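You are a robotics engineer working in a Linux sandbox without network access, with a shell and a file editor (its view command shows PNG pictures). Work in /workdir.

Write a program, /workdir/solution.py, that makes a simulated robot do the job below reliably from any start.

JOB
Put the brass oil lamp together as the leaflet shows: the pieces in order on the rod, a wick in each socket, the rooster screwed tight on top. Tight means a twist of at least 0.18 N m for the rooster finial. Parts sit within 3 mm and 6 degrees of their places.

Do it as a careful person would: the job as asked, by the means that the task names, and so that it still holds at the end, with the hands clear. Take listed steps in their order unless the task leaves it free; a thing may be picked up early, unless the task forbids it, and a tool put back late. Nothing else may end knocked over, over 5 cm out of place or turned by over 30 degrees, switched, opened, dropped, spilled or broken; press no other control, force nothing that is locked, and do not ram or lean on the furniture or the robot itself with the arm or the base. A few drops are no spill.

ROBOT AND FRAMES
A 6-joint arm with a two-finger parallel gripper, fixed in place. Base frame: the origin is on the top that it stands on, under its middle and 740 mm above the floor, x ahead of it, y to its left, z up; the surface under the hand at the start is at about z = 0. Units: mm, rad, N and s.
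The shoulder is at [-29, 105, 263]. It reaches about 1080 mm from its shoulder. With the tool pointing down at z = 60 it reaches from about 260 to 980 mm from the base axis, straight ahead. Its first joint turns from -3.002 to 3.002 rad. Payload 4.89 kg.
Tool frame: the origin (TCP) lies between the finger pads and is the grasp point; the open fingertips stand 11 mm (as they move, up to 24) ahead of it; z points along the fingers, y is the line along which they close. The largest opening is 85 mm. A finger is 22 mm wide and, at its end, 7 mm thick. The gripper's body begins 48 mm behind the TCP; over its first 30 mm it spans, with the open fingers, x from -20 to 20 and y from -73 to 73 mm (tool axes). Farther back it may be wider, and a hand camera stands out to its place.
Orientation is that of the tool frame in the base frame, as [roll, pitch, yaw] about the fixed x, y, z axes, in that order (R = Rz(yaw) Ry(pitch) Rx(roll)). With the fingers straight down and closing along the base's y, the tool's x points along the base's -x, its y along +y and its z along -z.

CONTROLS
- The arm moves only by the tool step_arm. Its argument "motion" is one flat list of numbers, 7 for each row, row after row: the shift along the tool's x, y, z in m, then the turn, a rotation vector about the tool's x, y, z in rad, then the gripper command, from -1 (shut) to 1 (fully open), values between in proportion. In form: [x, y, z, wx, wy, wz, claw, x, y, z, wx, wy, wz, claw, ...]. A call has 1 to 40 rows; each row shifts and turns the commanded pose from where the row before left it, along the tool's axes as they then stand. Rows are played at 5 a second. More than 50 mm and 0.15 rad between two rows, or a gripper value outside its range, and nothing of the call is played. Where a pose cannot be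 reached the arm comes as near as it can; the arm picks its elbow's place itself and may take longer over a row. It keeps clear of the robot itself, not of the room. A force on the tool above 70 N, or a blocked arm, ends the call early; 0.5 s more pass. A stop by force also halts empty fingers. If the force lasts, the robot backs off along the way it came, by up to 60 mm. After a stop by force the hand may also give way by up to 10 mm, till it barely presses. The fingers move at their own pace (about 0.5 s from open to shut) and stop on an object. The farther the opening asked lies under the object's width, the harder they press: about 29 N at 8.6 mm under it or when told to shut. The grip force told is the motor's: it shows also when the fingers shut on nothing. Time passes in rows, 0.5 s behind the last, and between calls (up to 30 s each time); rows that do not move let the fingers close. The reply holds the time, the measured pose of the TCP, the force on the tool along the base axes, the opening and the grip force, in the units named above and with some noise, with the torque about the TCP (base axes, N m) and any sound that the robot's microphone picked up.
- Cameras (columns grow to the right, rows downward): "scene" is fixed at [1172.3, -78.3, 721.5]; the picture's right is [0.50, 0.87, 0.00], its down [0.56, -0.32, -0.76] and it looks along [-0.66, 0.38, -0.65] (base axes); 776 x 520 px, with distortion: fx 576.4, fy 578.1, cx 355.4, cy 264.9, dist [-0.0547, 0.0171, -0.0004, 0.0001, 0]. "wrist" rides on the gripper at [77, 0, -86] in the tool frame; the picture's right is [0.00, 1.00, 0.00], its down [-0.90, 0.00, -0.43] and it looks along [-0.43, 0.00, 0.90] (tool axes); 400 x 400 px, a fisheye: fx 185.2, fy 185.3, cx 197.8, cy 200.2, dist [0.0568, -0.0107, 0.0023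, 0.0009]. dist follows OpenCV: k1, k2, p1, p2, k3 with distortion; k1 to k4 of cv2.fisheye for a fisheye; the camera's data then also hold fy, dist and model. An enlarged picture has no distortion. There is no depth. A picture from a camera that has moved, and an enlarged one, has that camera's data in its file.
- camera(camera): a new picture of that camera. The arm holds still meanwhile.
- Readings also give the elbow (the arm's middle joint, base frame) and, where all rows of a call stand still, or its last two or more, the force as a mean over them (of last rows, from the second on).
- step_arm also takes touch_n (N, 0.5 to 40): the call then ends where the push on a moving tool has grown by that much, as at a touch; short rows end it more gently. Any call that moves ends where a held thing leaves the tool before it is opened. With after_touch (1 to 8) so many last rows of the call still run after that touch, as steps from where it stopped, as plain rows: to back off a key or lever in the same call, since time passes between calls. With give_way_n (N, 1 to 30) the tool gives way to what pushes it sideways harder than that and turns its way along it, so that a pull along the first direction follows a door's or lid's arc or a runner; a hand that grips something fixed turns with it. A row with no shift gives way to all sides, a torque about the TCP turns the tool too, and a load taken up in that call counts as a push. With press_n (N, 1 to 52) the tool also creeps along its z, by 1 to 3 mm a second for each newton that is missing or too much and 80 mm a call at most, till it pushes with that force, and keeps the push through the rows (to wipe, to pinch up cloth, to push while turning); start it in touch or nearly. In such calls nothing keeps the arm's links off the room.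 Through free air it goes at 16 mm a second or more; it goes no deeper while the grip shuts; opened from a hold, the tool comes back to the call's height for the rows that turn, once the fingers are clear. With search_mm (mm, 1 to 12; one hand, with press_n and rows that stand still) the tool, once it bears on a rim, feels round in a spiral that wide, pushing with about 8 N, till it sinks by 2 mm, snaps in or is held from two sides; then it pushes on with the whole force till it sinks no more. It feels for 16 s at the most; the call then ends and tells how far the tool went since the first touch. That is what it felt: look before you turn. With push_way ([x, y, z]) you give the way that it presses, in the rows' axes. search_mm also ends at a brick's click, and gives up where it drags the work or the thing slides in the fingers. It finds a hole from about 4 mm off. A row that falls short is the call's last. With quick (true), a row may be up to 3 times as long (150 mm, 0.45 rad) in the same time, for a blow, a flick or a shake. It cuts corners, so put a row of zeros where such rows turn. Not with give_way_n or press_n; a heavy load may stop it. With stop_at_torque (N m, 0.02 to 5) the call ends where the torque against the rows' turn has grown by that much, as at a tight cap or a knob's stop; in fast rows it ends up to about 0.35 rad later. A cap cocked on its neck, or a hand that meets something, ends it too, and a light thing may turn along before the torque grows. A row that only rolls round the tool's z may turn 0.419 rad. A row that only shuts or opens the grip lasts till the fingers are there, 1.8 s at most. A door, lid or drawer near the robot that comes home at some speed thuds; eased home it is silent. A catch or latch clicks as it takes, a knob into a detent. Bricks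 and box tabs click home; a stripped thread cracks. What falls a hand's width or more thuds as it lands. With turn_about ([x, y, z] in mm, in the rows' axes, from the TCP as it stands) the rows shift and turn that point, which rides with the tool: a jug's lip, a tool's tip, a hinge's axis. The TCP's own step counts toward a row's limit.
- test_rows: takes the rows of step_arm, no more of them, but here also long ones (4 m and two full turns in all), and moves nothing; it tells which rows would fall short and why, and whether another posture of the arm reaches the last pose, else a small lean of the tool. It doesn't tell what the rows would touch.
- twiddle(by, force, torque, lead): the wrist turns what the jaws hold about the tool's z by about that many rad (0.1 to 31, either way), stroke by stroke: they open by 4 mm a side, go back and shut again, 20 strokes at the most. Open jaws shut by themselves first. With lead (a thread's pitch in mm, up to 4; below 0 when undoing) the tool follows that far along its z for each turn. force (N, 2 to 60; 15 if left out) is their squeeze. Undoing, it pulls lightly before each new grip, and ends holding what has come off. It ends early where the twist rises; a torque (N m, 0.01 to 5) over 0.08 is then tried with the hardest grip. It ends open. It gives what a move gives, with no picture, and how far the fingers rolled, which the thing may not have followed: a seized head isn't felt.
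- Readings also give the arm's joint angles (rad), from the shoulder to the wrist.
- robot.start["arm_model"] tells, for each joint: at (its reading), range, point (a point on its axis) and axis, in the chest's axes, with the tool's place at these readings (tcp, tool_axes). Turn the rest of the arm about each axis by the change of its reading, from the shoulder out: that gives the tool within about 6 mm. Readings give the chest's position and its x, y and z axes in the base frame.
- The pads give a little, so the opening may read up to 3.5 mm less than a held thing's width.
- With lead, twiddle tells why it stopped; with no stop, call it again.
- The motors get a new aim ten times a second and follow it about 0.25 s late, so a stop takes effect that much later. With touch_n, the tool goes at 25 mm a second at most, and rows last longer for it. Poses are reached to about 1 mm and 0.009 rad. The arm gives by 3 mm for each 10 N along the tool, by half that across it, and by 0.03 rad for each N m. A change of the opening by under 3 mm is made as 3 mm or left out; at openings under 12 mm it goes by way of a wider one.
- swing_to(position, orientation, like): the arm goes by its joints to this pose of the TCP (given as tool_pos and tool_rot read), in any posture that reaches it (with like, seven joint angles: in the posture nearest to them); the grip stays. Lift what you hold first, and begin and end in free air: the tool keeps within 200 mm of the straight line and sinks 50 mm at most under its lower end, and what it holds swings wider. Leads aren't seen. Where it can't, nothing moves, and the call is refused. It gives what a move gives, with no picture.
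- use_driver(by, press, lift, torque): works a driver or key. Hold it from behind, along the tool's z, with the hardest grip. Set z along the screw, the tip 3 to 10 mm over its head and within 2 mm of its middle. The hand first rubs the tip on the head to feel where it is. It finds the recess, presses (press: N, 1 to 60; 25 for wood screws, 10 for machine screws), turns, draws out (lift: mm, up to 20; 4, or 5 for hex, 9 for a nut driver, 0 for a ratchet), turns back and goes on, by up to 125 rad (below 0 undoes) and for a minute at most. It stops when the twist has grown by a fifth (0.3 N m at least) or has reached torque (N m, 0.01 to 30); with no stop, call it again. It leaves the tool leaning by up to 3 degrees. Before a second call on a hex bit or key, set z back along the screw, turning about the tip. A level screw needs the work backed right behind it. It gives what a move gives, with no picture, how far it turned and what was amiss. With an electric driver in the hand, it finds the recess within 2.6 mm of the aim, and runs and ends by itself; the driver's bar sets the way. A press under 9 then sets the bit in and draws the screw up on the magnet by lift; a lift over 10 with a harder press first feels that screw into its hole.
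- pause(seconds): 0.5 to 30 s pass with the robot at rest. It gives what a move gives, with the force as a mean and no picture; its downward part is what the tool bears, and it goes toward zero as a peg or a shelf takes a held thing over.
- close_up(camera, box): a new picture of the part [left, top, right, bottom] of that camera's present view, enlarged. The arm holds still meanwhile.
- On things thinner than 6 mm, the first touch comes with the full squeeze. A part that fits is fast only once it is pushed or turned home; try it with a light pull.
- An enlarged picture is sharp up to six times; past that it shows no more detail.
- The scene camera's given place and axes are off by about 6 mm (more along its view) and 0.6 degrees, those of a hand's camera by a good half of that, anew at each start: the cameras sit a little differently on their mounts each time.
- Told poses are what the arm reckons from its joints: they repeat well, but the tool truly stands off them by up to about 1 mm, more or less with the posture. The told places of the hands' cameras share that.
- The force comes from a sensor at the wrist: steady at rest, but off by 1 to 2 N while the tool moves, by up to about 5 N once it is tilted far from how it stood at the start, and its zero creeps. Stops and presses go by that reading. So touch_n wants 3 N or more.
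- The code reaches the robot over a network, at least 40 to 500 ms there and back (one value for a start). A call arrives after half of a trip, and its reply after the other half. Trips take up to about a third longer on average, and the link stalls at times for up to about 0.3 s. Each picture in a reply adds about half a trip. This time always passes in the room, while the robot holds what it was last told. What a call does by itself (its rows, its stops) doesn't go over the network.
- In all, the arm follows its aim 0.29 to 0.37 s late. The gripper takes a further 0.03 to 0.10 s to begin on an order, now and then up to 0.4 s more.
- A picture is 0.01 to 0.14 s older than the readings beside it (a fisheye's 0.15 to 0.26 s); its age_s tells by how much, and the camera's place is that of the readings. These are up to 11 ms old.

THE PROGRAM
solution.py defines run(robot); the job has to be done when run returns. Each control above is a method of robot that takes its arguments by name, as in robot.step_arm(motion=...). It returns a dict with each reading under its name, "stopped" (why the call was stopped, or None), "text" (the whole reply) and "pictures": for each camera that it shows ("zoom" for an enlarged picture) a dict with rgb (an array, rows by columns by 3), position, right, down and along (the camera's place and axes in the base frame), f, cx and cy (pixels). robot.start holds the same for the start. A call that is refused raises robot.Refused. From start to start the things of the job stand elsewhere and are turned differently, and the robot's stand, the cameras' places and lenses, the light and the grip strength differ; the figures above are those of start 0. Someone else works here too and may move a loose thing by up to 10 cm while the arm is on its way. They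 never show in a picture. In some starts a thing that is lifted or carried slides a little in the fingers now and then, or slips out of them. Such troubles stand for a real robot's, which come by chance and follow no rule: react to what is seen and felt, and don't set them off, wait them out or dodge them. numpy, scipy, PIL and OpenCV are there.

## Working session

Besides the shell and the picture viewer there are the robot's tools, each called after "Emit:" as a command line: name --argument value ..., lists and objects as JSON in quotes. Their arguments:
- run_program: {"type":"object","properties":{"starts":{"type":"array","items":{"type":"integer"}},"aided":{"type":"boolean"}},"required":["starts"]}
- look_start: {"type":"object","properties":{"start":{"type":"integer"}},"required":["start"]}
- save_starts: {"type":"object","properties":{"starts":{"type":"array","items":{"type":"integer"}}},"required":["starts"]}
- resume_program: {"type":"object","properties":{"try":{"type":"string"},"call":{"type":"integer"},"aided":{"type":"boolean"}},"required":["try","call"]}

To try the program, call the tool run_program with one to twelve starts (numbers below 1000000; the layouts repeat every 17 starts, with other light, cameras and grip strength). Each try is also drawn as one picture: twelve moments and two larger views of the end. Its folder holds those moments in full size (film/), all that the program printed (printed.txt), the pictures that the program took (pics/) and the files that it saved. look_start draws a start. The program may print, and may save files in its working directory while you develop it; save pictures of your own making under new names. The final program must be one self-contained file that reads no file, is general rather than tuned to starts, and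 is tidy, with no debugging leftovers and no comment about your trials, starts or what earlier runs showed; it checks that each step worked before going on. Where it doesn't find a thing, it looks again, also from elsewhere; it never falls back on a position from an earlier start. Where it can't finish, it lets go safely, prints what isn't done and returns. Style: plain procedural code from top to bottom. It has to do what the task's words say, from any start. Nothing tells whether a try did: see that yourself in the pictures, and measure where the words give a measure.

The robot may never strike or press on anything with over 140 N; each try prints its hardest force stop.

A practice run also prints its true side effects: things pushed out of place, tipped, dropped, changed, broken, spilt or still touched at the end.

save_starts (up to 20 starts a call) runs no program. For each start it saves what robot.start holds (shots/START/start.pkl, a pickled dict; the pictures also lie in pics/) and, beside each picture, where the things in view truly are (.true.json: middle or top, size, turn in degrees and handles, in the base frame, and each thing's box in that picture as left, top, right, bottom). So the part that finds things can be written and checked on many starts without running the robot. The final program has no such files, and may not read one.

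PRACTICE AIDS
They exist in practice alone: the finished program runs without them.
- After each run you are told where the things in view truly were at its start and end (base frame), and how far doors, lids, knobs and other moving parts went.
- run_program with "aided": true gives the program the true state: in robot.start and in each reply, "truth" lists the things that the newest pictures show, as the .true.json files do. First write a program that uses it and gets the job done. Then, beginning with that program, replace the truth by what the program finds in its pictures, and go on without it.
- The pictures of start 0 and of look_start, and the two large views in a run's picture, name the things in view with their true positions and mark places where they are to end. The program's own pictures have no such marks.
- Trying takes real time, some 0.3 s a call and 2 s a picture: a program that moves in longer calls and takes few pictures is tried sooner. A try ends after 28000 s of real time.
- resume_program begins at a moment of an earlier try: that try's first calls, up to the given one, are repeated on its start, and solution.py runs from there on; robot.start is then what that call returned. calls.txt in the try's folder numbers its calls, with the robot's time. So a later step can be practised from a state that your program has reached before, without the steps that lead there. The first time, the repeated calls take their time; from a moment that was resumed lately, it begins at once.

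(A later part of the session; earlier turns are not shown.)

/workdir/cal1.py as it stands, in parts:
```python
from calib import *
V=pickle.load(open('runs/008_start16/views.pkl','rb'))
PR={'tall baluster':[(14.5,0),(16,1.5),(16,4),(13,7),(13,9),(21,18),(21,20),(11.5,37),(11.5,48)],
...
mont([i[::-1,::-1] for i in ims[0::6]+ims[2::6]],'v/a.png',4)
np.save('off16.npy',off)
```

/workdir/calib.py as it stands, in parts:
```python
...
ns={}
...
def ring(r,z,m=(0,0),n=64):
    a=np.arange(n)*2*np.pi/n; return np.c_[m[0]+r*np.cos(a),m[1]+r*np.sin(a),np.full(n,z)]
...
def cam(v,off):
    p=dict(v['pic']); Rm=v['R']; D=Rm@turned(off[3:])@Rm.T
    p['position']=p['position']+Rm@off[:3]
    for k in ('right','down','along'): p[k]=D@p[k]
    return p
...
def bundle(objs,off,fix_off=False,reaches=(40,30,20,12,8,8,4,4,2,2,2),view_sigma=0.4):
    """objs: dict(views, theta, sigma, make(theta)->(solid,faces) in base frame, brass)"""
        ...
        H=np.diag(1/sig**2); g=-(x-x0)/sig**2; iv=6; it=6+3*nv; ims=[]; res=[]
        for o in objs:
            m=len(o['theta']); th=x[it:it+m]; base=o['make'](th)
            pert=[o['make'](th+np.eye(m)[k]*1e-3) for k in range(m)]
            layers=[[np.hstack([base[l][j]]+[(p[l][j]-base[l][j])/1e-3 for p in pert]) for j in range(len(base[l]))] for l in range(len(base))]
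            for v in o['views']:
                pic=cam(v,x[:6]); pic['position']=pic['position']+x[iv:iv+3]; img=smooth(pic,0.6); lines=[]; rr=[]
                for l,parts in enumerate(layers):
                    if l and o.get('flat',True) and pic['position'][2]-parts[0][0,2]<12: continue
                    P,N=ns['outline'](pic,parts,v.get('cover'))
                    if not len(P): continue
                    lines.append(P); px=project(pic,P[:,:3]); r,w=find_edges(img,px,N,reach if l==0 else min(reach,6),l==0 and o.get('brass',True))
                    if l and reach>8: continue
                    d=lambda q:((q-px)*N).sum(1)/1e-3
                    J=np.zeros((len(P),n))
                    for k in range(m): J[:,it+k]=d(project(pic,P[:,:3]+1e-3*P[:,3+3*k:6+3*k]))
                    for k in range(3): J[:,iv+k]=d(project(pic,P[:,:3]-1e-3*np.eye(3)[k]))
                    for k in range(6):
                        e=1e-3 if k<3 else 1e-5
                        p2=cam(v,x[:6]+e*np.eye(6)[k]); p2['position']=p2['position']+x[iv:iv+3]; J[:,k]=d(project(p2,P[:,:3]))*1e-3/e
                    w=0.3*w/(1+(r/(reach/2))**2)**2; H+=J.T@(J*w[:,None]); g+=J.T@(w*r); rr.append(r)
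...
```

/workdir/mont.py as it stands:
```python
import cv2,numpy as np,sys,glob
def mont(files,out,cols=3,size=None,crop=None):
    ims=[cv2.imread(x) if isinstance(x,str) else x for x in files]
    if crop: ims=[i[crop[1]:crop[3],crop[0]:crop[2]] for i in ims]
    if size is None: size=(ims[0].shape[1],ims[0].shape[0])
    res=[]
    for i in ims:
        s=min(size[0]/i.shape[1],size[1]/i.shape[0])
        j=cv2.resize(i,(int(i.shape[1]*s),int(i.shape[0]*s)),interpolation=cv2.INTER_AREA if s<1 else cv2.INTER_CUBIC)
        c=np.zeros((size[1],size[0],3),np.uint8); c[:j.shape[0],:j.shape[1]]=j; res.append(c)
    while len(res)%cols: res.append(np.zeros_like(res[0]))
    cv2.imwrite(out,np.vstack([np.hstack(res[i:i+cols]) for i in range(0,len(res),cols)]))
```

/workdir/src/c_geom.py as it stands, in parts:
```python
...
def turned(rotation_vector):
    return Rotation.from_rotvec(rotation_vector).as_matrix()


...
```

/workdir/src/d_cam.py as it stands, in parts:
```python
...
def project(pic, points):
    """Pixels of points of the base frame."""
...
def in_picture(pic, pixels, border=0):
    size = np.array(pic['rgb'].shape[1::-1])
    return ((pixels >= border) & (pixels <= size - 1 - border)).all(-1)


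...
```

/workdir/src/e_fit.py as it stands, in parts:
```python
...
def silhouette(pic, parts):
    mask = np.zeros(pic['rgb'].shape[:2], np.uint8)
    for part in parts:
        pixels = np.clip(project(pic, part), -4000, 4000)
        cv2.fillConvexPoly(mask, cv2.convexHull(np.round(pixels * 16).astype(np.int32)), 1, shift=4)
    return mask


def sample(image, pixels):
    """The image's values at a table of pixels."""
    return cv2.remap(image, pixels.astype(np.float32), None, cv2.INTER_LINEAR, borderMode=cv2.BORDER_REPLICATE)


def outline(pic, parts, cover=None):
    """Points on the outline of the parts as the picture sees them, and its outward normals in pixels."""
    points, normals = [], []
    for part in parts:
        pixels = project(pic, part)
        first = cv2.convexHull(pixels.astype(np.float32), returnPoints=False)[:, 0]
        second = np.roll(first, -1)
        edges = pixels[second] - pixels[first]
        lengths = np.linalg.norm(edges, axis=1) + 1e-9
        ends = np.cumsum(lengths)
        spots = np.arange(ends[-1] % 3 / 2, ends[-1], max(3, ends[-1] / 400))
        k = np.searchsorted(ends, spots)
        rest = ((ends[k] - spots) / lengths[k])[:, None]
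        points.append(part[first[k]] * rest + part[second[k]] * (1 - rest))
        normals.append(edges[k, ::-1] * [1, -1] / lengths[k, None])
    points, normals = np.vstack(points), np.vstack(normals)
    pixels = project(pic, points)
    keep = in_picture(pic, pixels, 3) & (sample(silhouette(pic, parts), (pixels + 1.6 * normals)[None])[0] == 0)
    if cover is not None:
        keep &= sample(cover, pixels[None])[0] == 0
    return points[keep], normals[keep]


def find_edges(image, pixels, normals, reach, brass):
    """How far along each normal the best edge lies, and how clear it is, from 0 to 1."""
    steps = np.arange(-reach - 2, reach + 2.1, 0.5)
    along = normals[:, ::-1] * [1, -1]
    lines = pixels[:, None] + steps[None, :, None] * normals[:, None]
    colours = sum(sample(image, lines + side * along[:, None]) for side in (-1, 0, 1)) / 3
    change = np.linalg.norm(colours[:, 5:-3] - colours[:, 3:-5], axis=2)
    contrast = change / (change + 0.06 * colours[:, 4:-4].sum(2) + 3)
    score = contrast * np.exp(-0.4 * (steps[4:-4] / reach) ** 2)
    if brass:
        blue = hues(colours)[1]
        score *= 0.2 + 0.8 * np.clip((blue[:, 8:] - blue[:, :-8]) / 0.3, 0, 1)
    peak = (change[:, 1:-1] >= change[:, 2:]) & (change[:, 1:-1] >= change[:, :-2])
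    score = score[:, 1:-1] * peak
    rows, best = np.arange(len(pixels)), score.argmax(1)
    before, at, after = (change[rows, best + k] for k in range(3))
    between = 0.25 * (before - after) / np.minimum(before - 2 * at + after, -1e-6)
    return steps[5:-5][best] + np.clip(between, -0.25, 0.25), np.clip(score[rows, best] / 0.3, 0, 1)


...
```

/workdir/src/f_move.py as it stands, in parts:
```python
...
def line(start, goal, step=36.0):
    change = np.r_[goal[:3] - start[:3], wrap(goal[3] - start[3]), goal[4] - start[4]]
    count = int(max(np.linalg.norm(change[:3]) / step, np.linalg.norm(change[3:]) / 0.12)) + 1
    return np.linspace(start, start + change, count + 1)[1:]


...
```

View /workdir/v/a.png

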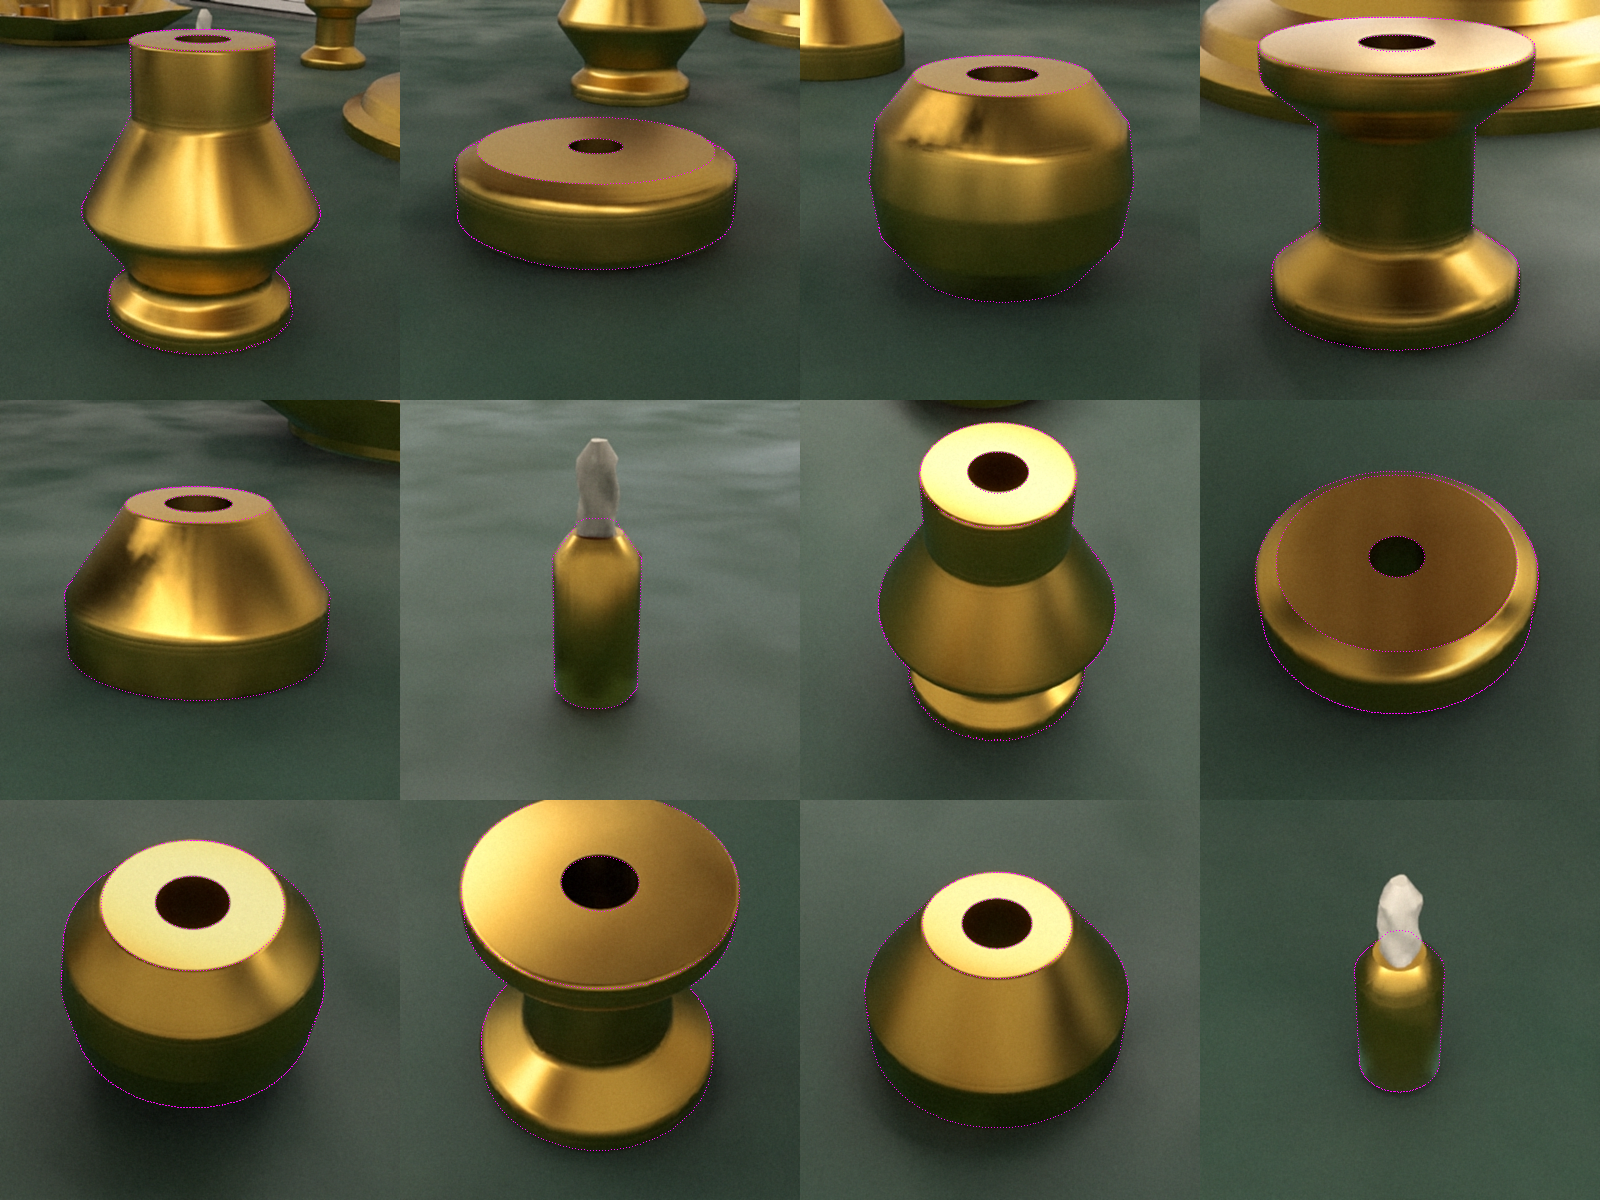

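```bash
cd /workdir && cat > cal2.py <<'E'
from calib import *
V=pickle.load(open('runs/008_start16/views.pkl','rb')); off=np.load('off16.npy')
def rectify(p,O,ex,ey,xr,yr,s=5,grid=10):
    xs=np.arange(xr[0],xr[1],1/s); ys=np.arange(yr[0],yr[1],1/s)
    X,Y=np.meshgrid(xs,ys); P=np.array(O)+X[...,None]*np.array(ex)+Y[...,None]*np.array(ey)
    im=cv2.remap(np.ascontiguousarray(p['rgb'][...,::-1]),project(p,P).astype('f4'),None,cv2.INTER_CUBIC); o=im.copy()
    for x in range(int(np.ceil(xr[0]/grid))*grid,xr[1],grid):
        c=int((x-xr[0])*s); cv2.line(o,(c,0),(c,im.shape[0]),(255,255,0),1); cv2.putText(im,str(x),(c-8,12),0,0.4,(255,255,255),1);cv2.putText(o,str(x),(c-8,12),0,0.4,(255,255,255),1)
    for y in range(int(np.ceil(yr[0]/grid))*grid,yr[1],grid):
        c=int((y-yr[0])*s); cv2.line(o,(0,c),(im.shape[1],c),(255,255,0),1); cv2.putText(im,str(y),(0,c+4),0,0.4,(255,255,255),1);cv2.putText(o,str(y),(0,c+4),0,0.4,(255,255,255),1)
    return cv2.addWeighted(o,0.3,im,0.7,0)
if __name__=='__main__':
    t=V[22]['truth']; print(t); c=np.array(t['centre'])
    ims=[rectify(cam(V[i],off),[c[0],c[1],z],[1,0,0],[0,-1,0],(-80,80),(-80,80)) for i in (24,25) for z in (18,22)]
    mont(ims,'v/a.png',2)
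    print(V[52]['truth'])
    mont([cv2.resize(np.ascontiguousarray(V[i]['pic']['rgb'][::-1,::-1,::-1]),None,fx=1.3,fy=1.3,interpolation=cv2.INTER_CUBIC) for i in list(range(22,28))],'v/b.png',3)
E
python3 cal2.py
```

```text
{'name': 'large oil dish', 'centre': [16.0, 379.0, 14.0], 'size': [142.0, 139.0, 27.0], 'yaw': 25.0, 'tilt': 0, 'foot_top_z': [0.0, 27.0]}
{'name': 'rooster finial', 'centre': [363.0, 766.0, 10.0], 'size': [53.0, 26.0, 64.0], 'yaw': 176.0, 'tilt': 99, 'foot_top_z': [-9.0, 28.0]}
```

View /workdir/v/a.png

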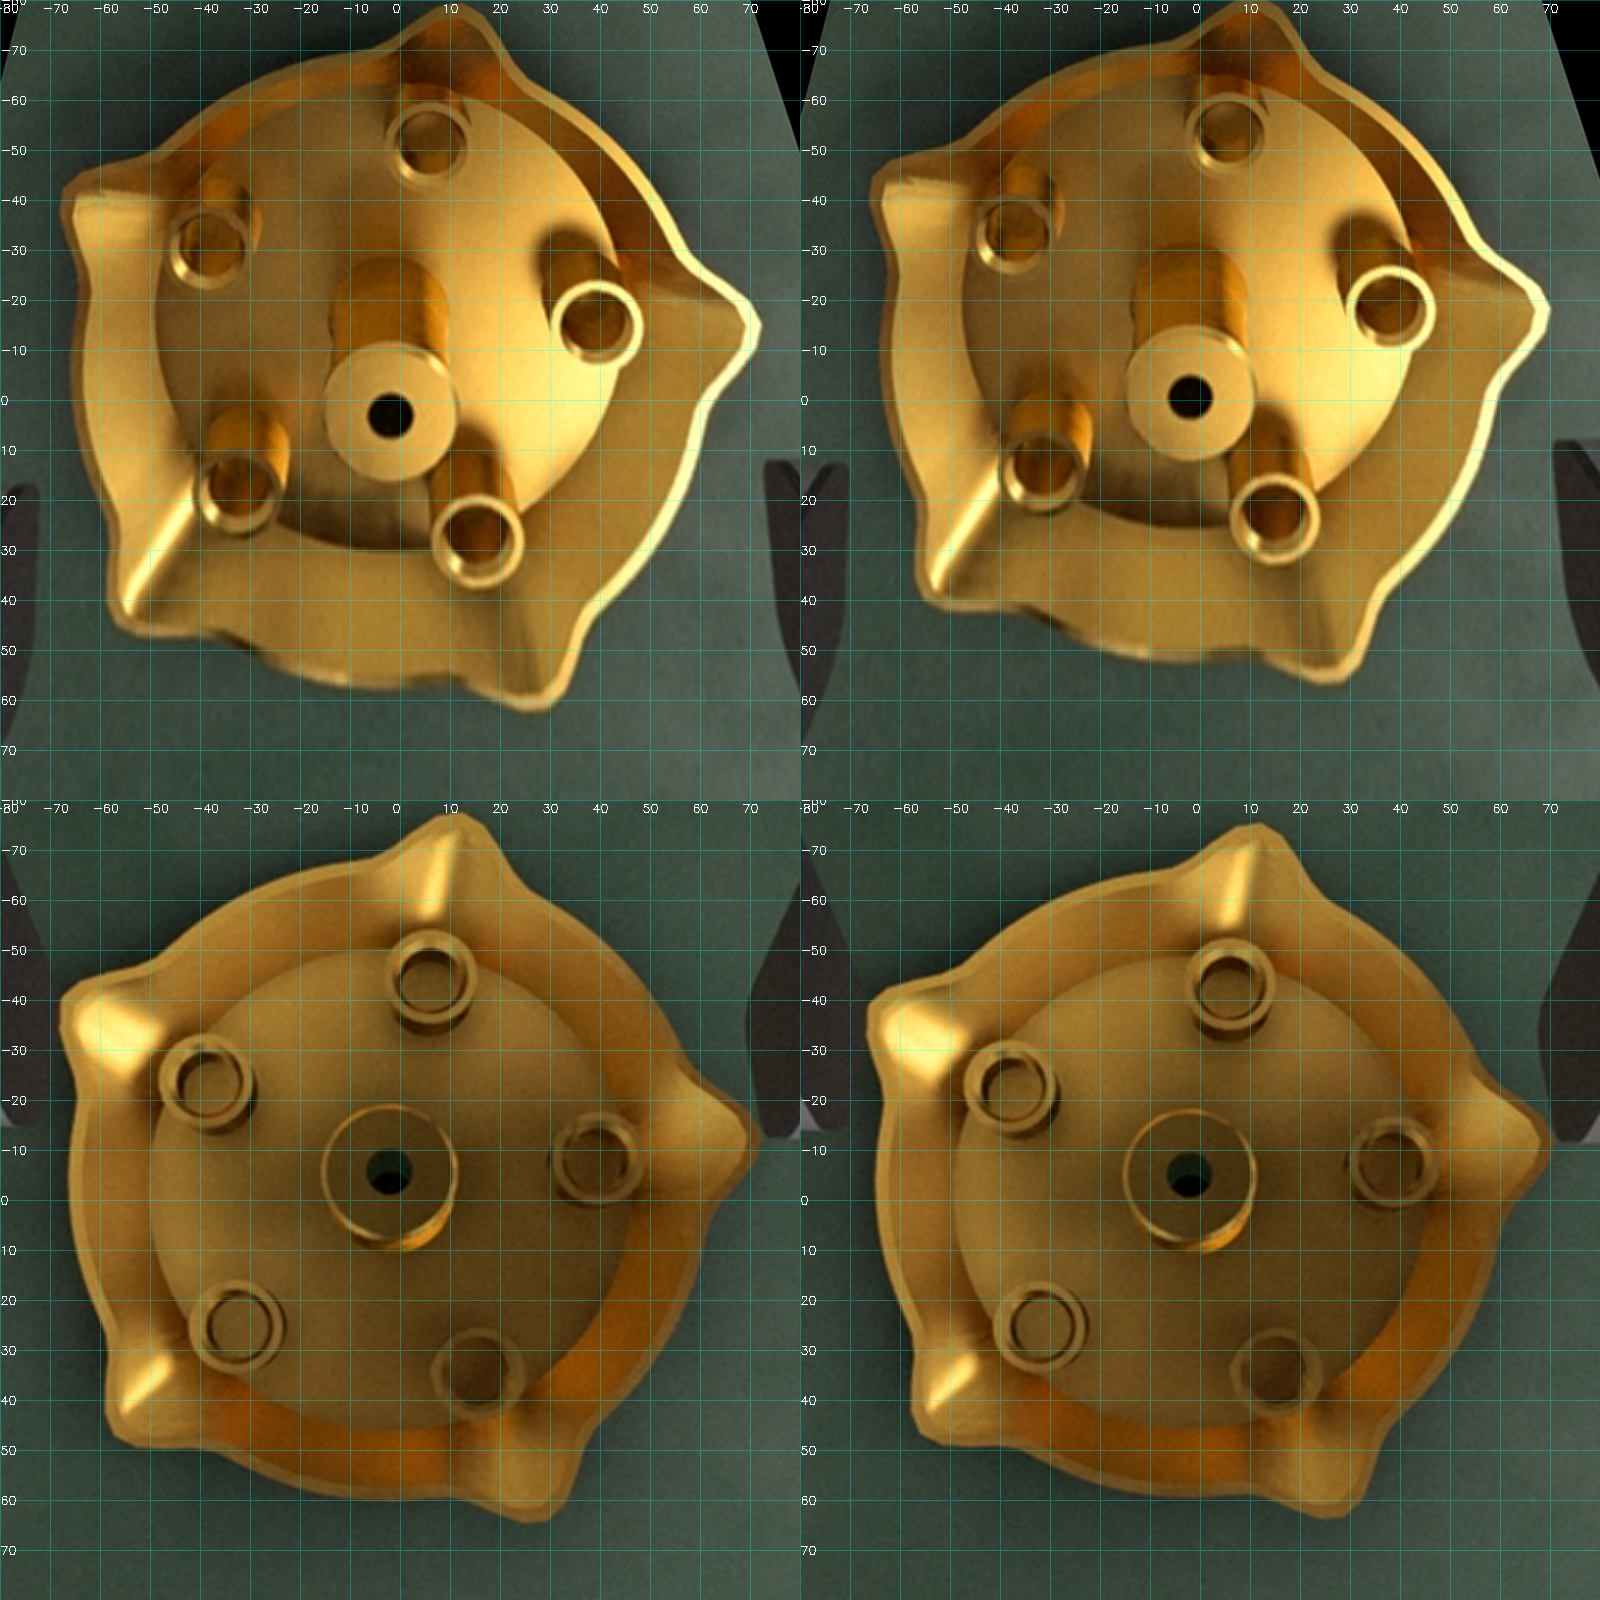

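View /workdir/v/b.png

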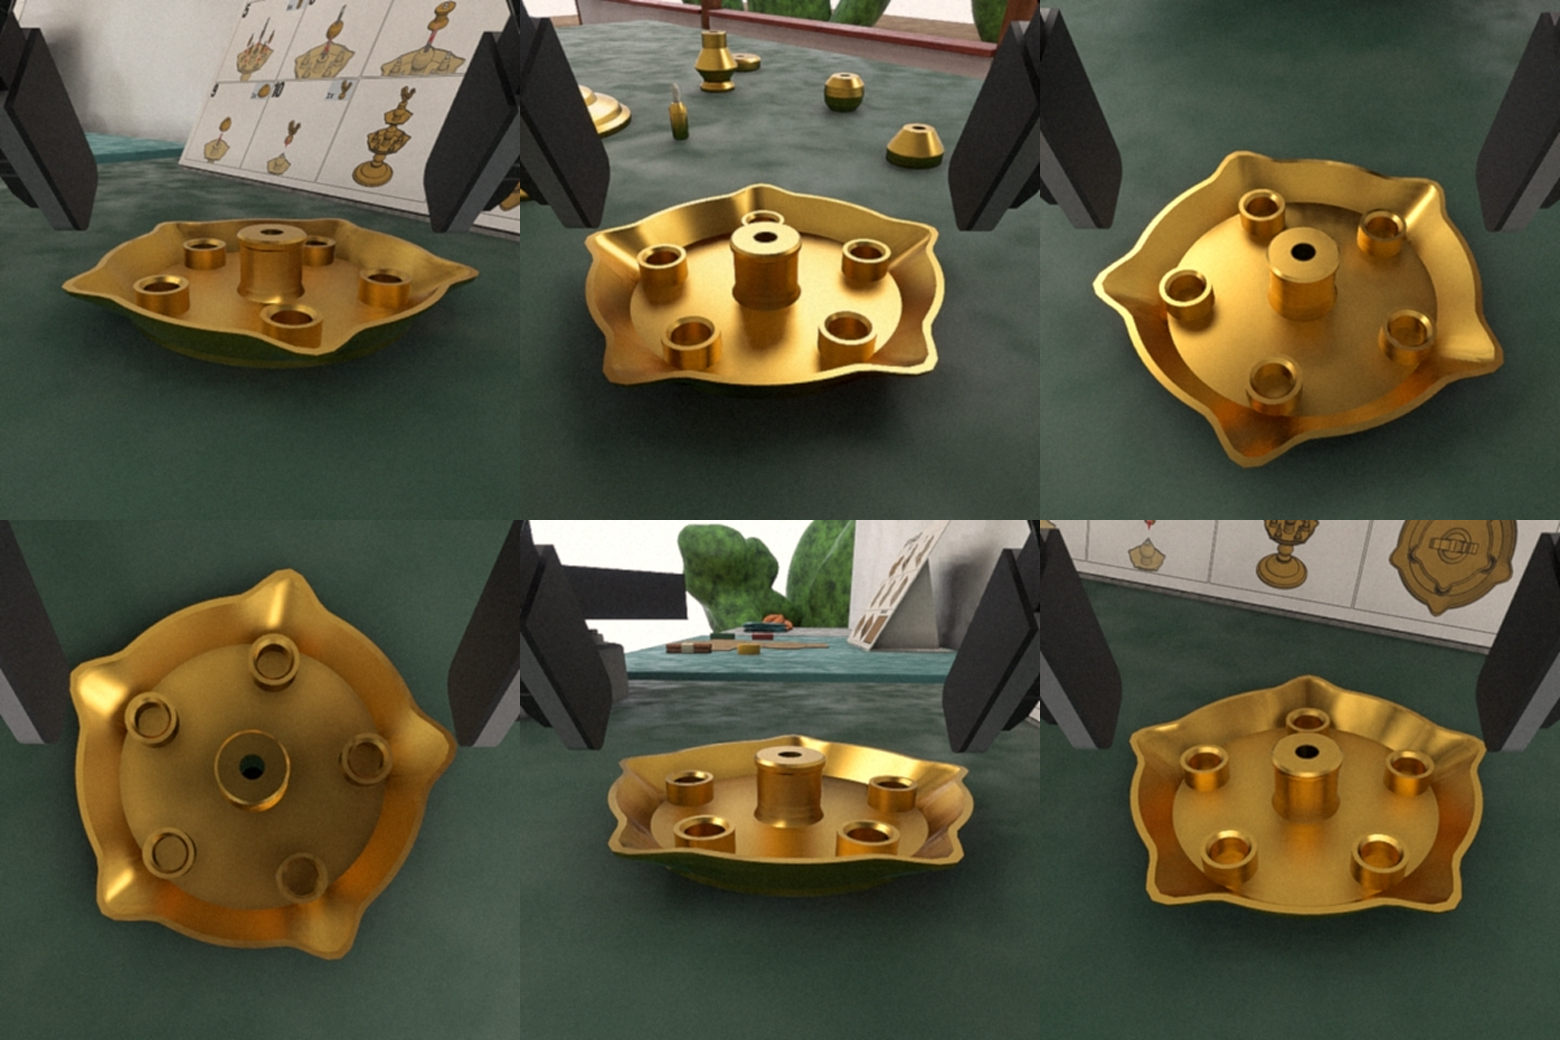

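```bash
cd /workdir && python3 - <<'E'
s=open('src/e_fit.py').read()
a=s.index('def outline('); b=s.index('def find_edges(')
s=s[:a]+'''def trace(pic, loop):
    """Evenly spaced points on a closed line, and its normals in the picture."""
    pixels = project(pic, loop)
    edges = np.roll(pixels, -1, 0) - pixels
    lengths = np.linalg.norm(edges, axis=1) + 1e-9
    ends = np.cumsum(lengths)
    spots = np.arange(ends[-1] % 3 / 2, ends[-1], max(3, ends[-1] / 400))
    k = np.searchsorted(ends, spots)
    rest = ((ends[k] - spots) / lengths[k])[:, None]
    return loop[k] * rest + np.roll(loop, -1, 0)[k] * (1 - rest), edges[k, ::-1] * [1, -1] / lengths[k, None]


def outline(pic, parts):
    """Points on the outline of the parts as the picture sees them, and its outward normals."""
    hulls = [part[cv2.convexHull(project(pic, part).astype(np.float32), returnPoints=False)[:, 0]] for part in parts]
    points, normals = (np.vstack(column) for column in zip(*(trace(pic, hull) for hull in hulls)))
    free = sample(silhouette(pic, parts), (project(pic, points) + 1.6 * normals)[None])[0] == 0
    return points[free], normals[free]


'''+s[b:]
open('src/e_fit.py','w').write(s)
s=open('calib.py').read()
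s=s.replace("""                    if l and o.get('flat',True) and pic['position'][2]-parts[0][0,2]<12: continue
                    P,N=ns['outline'](pic,parts,v.get('cover'))
                    if not len(P): continue
""","""                    if not len(parts): continue
                    if l and o.get('flat',True) and pic['position'][2]-parts[0][0,2]<12: continue
                    P,N=ns['outline'](pic,parts) if l==0 else (np.vstack(c) for c in zip(*(ns['trace'](pic,q) for q in parts)))
                    k=in_picture(pic,project(pic,P[:,:3]),3); P,N=P[k],N[k]
                    if not len(P): continue
""").replace("if l and reach>8: continue","if l and reach>8 and len(layers[0]): continue").replace("reach if l==0 else min(reach,6)","reach if l==0 or not len(layers[0]) else min(reach,6)")
open('calib.py','w').write(s)
E
cat > cal3.py <<'E'
from calib import *
V=pickle.load(open('runs/008_start16/views.pkl','rb')); off=np.load('off16.npy')
A=np.radians([0,4,8,12,16,24,36])
def rim(rz,yaw):
    a=np.r_[-A[-2:0:-1],A]; r=np.r_[rz[-2:0:-1,0],rz[:,0]]; z=np.r_[rz[-2:0:-1,1],rz[:,1]]
    fine=np.radians(np.arange(-32,40,4.)); r=np.interp(fine,a,r); z=np.interp(fine,a,z)
    return np.vstack([np.c_[r*np.cos(fine+yaw+k*0.4*np.pi),r*np.sin(fine+yaw+k*0.4*np.pi),z] for k in range(5)])
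def make(t):
    c=t[:3]; yaw=t[3]/60; rz=t[4:18].reshape(-1,2); hub,hz,sr,so,si,sz,fr,fz=t[18:]
    cen=[(sr*np.cos(yaw+k*0.4*np.pi),sr*np.sin(yaw+k*0.4*np.pi)) for k in range(5)]
    L=[[],[rim(rz,yaw)],[ring(4.48,hz)],[ring(hub,hz)],[ring(so,sz,m) for m in cen]]
    return [[P+c for P in l] for l in L]
th=np.r_[14,383,0,0.115*60, 74.5,14,73,14.5,68,16,64,17.5,63,18,63,18,63,18, 13,27,41,9,6.5,14,48,3]
sg=np.r_[2,2,.1,2,[1e-6]*14,[1e-6]*8]
o=dict(views=V[22:28],theta=th,sigma=sg,make=make)
_,dv,ims,res=bundle([o],off,True,reaches=(8,6,4,4),view_sigma=0.2); print(o['fit'],res)
o['theta']=o['fit']; o['sigma']=np.r_[1,1,.1,1,[1.]*14,1,.2,1,1,1,2,1,1]
_,dv,ims,res=bundle([o],off,True,reaches=(6,4,4,3,3,2,2,2,2),view_sigma=0.2); print(o['fit'],res,dv)
mont([cv2.resize(i[::-1,::-1],None,fx=1.3,fy=1.3,interpolation=cv2.INTER_CUBIC) for i in ims],'v/a.png',3)
E
python3 cal3.py
```

```text
[ 14.18 383.     0.03   6.65  74.5   14.    73.    14.5   68.    16.    64.    17.5   63.    18.    63.    18.    63.    18.    13.    27.    41.     9.     6.5   14.
  48.     3.  ] [0.48 0.52 0.42 0.23 0.5  0.42]
[ 14.03 383.28   0.03   7.05  74.64  14.95  73.79  16.83  69.67  16.65  64.52  17.55  63.17  17.57  63.36  17.61  63.35  17.63  12.11  26.91  42.33   8.56   6.5   13.18
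  48.     3.  ] [0.81 0.66 0.49 0.47 0.78 0.57] [[ 0.08 -0.05 -0.2 ]
 [ 0.02 -0.01  0.13]
 [-0.05 -0.01  0.11]
 [-0.01  0.17 -0.09]
 [-0.1  -0.05  0.26]
 [ 0.07 -0.06 -0.21]]
```

View /workdir/v/a.png

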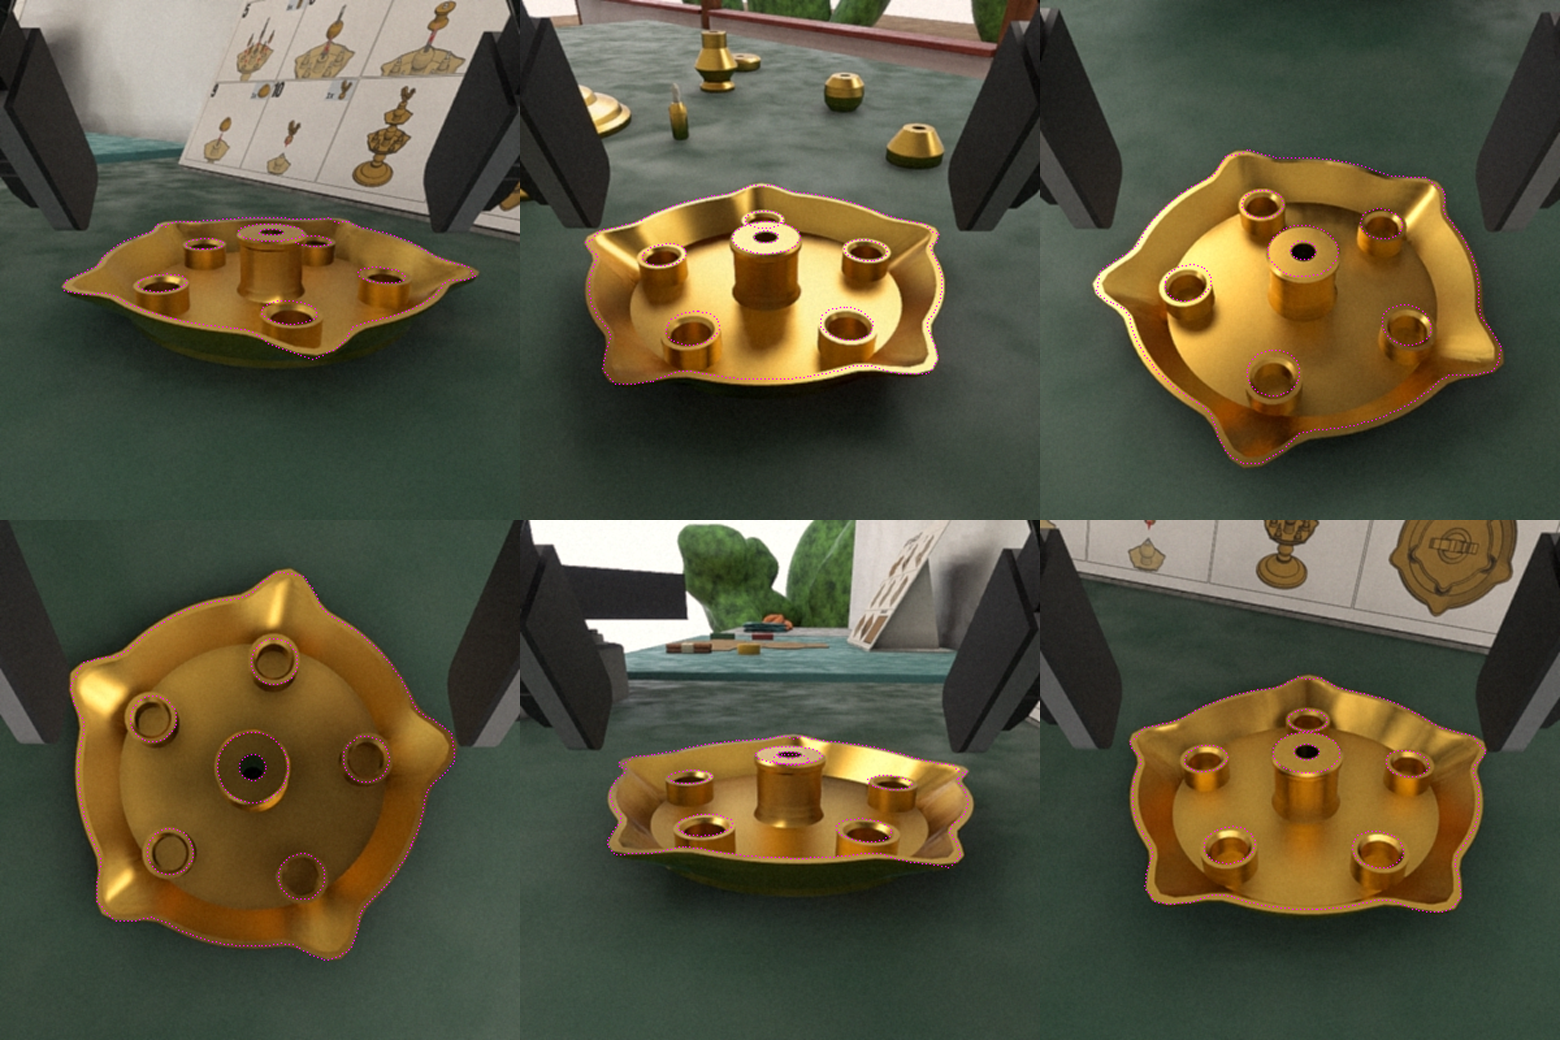

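```bash
cd /workdir && cat > cal3.py <<'E'
from calib import *
V=pickle.load(open('runs/008_start16/views.pkl','rb')); off=np.load('off16.npy')
def make(t):
    c=t[:3]; yaw=t[3]/60; bowl=t[4:10].reshape(-1,2); sp=t[10:22].reshape(-1,3); hub,hz,sr,so,sz=t[22:]
    Rz=[turned([0,0,yaw+k*0.4*np.pi]) for k in range(5)]
    spout=np.vstack([sp,sp*[1,-1,1]])
    solid=[np.vstack([ring(*b) for b in bowl])]+[spout@R.T for R in Rz]+[np.vstack([ring(13,3),ring(13,hz-1),ring(12,hz)])]
    L=[solid,[ring(4.48,hz)],[ring(hub,hz)],[ring(so,sz,(sr,0))@R.T for R in Rz]]
    return [[P+c for P in l] for l in L]
th=np.r_[14,383.2,0,7.0, 49,0,64.5,16,63,17.6, 75.3,1,14, 73,5.5,15, 63,14.5,16.5, 49,3,0,  12.1,27,42.3,8.6,13.2]
sg=np.r_[1,1,.1,1, 2,1e-6,1,1,1,1,[1.5]*11,1e-6,1,.2,1,1,1]
o=dict(views=V[22:28],theta=th,sigma=sg,make=make)
_,dv,ims,res=bundle([o],off,True,reaches=(8,6,6,4,4,3,3,2,2,2,2),view_sigma=0.2); print(o['fit'],res,dv)
mont([cv2.resize(i[::-1,::-1],None,fx=1.3,fy=1.3,interpolation=cv2.INTER_CUBIC) for i in ims],'v/a.png',3)
E
python3 cal3.py
cat > cal4.py <<'E'
from cal2 import *
c=np.array(V[52]['truth']['centre'])
ims=[rectify(cam(V[i],off),[c[0],c[1],z],[1,0,0],[0,-1,0],(-40,40),(-40,40),10) for i in (54,55) for z in (10,15)]
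mont(ims,'v/b.png',2)
E
python3 cal4.py
```

```text
[ 13.93 383.59  -0.01   7.24  49.94  -0.    64.73  16.74  62.92  17.39  75.39   0.88  16.73  73.67   5.08  16.77  63.27  15.24  16.78  49.85   3.59  -0.    12.08  26.89
  43.37   7.74  12.81] [0.82 0.9  0.97 0.97 0.92 0.95] [[ 0.05 -0.08 -0.32]
 [-0.1   0.08  0.15]
 [-0.03 -0.27  0.24]
 [ 0.09  0.31  0.12]
 [ 0.   -0.11  0.06]
 [-0.    0.05 -0.2 ]]
```

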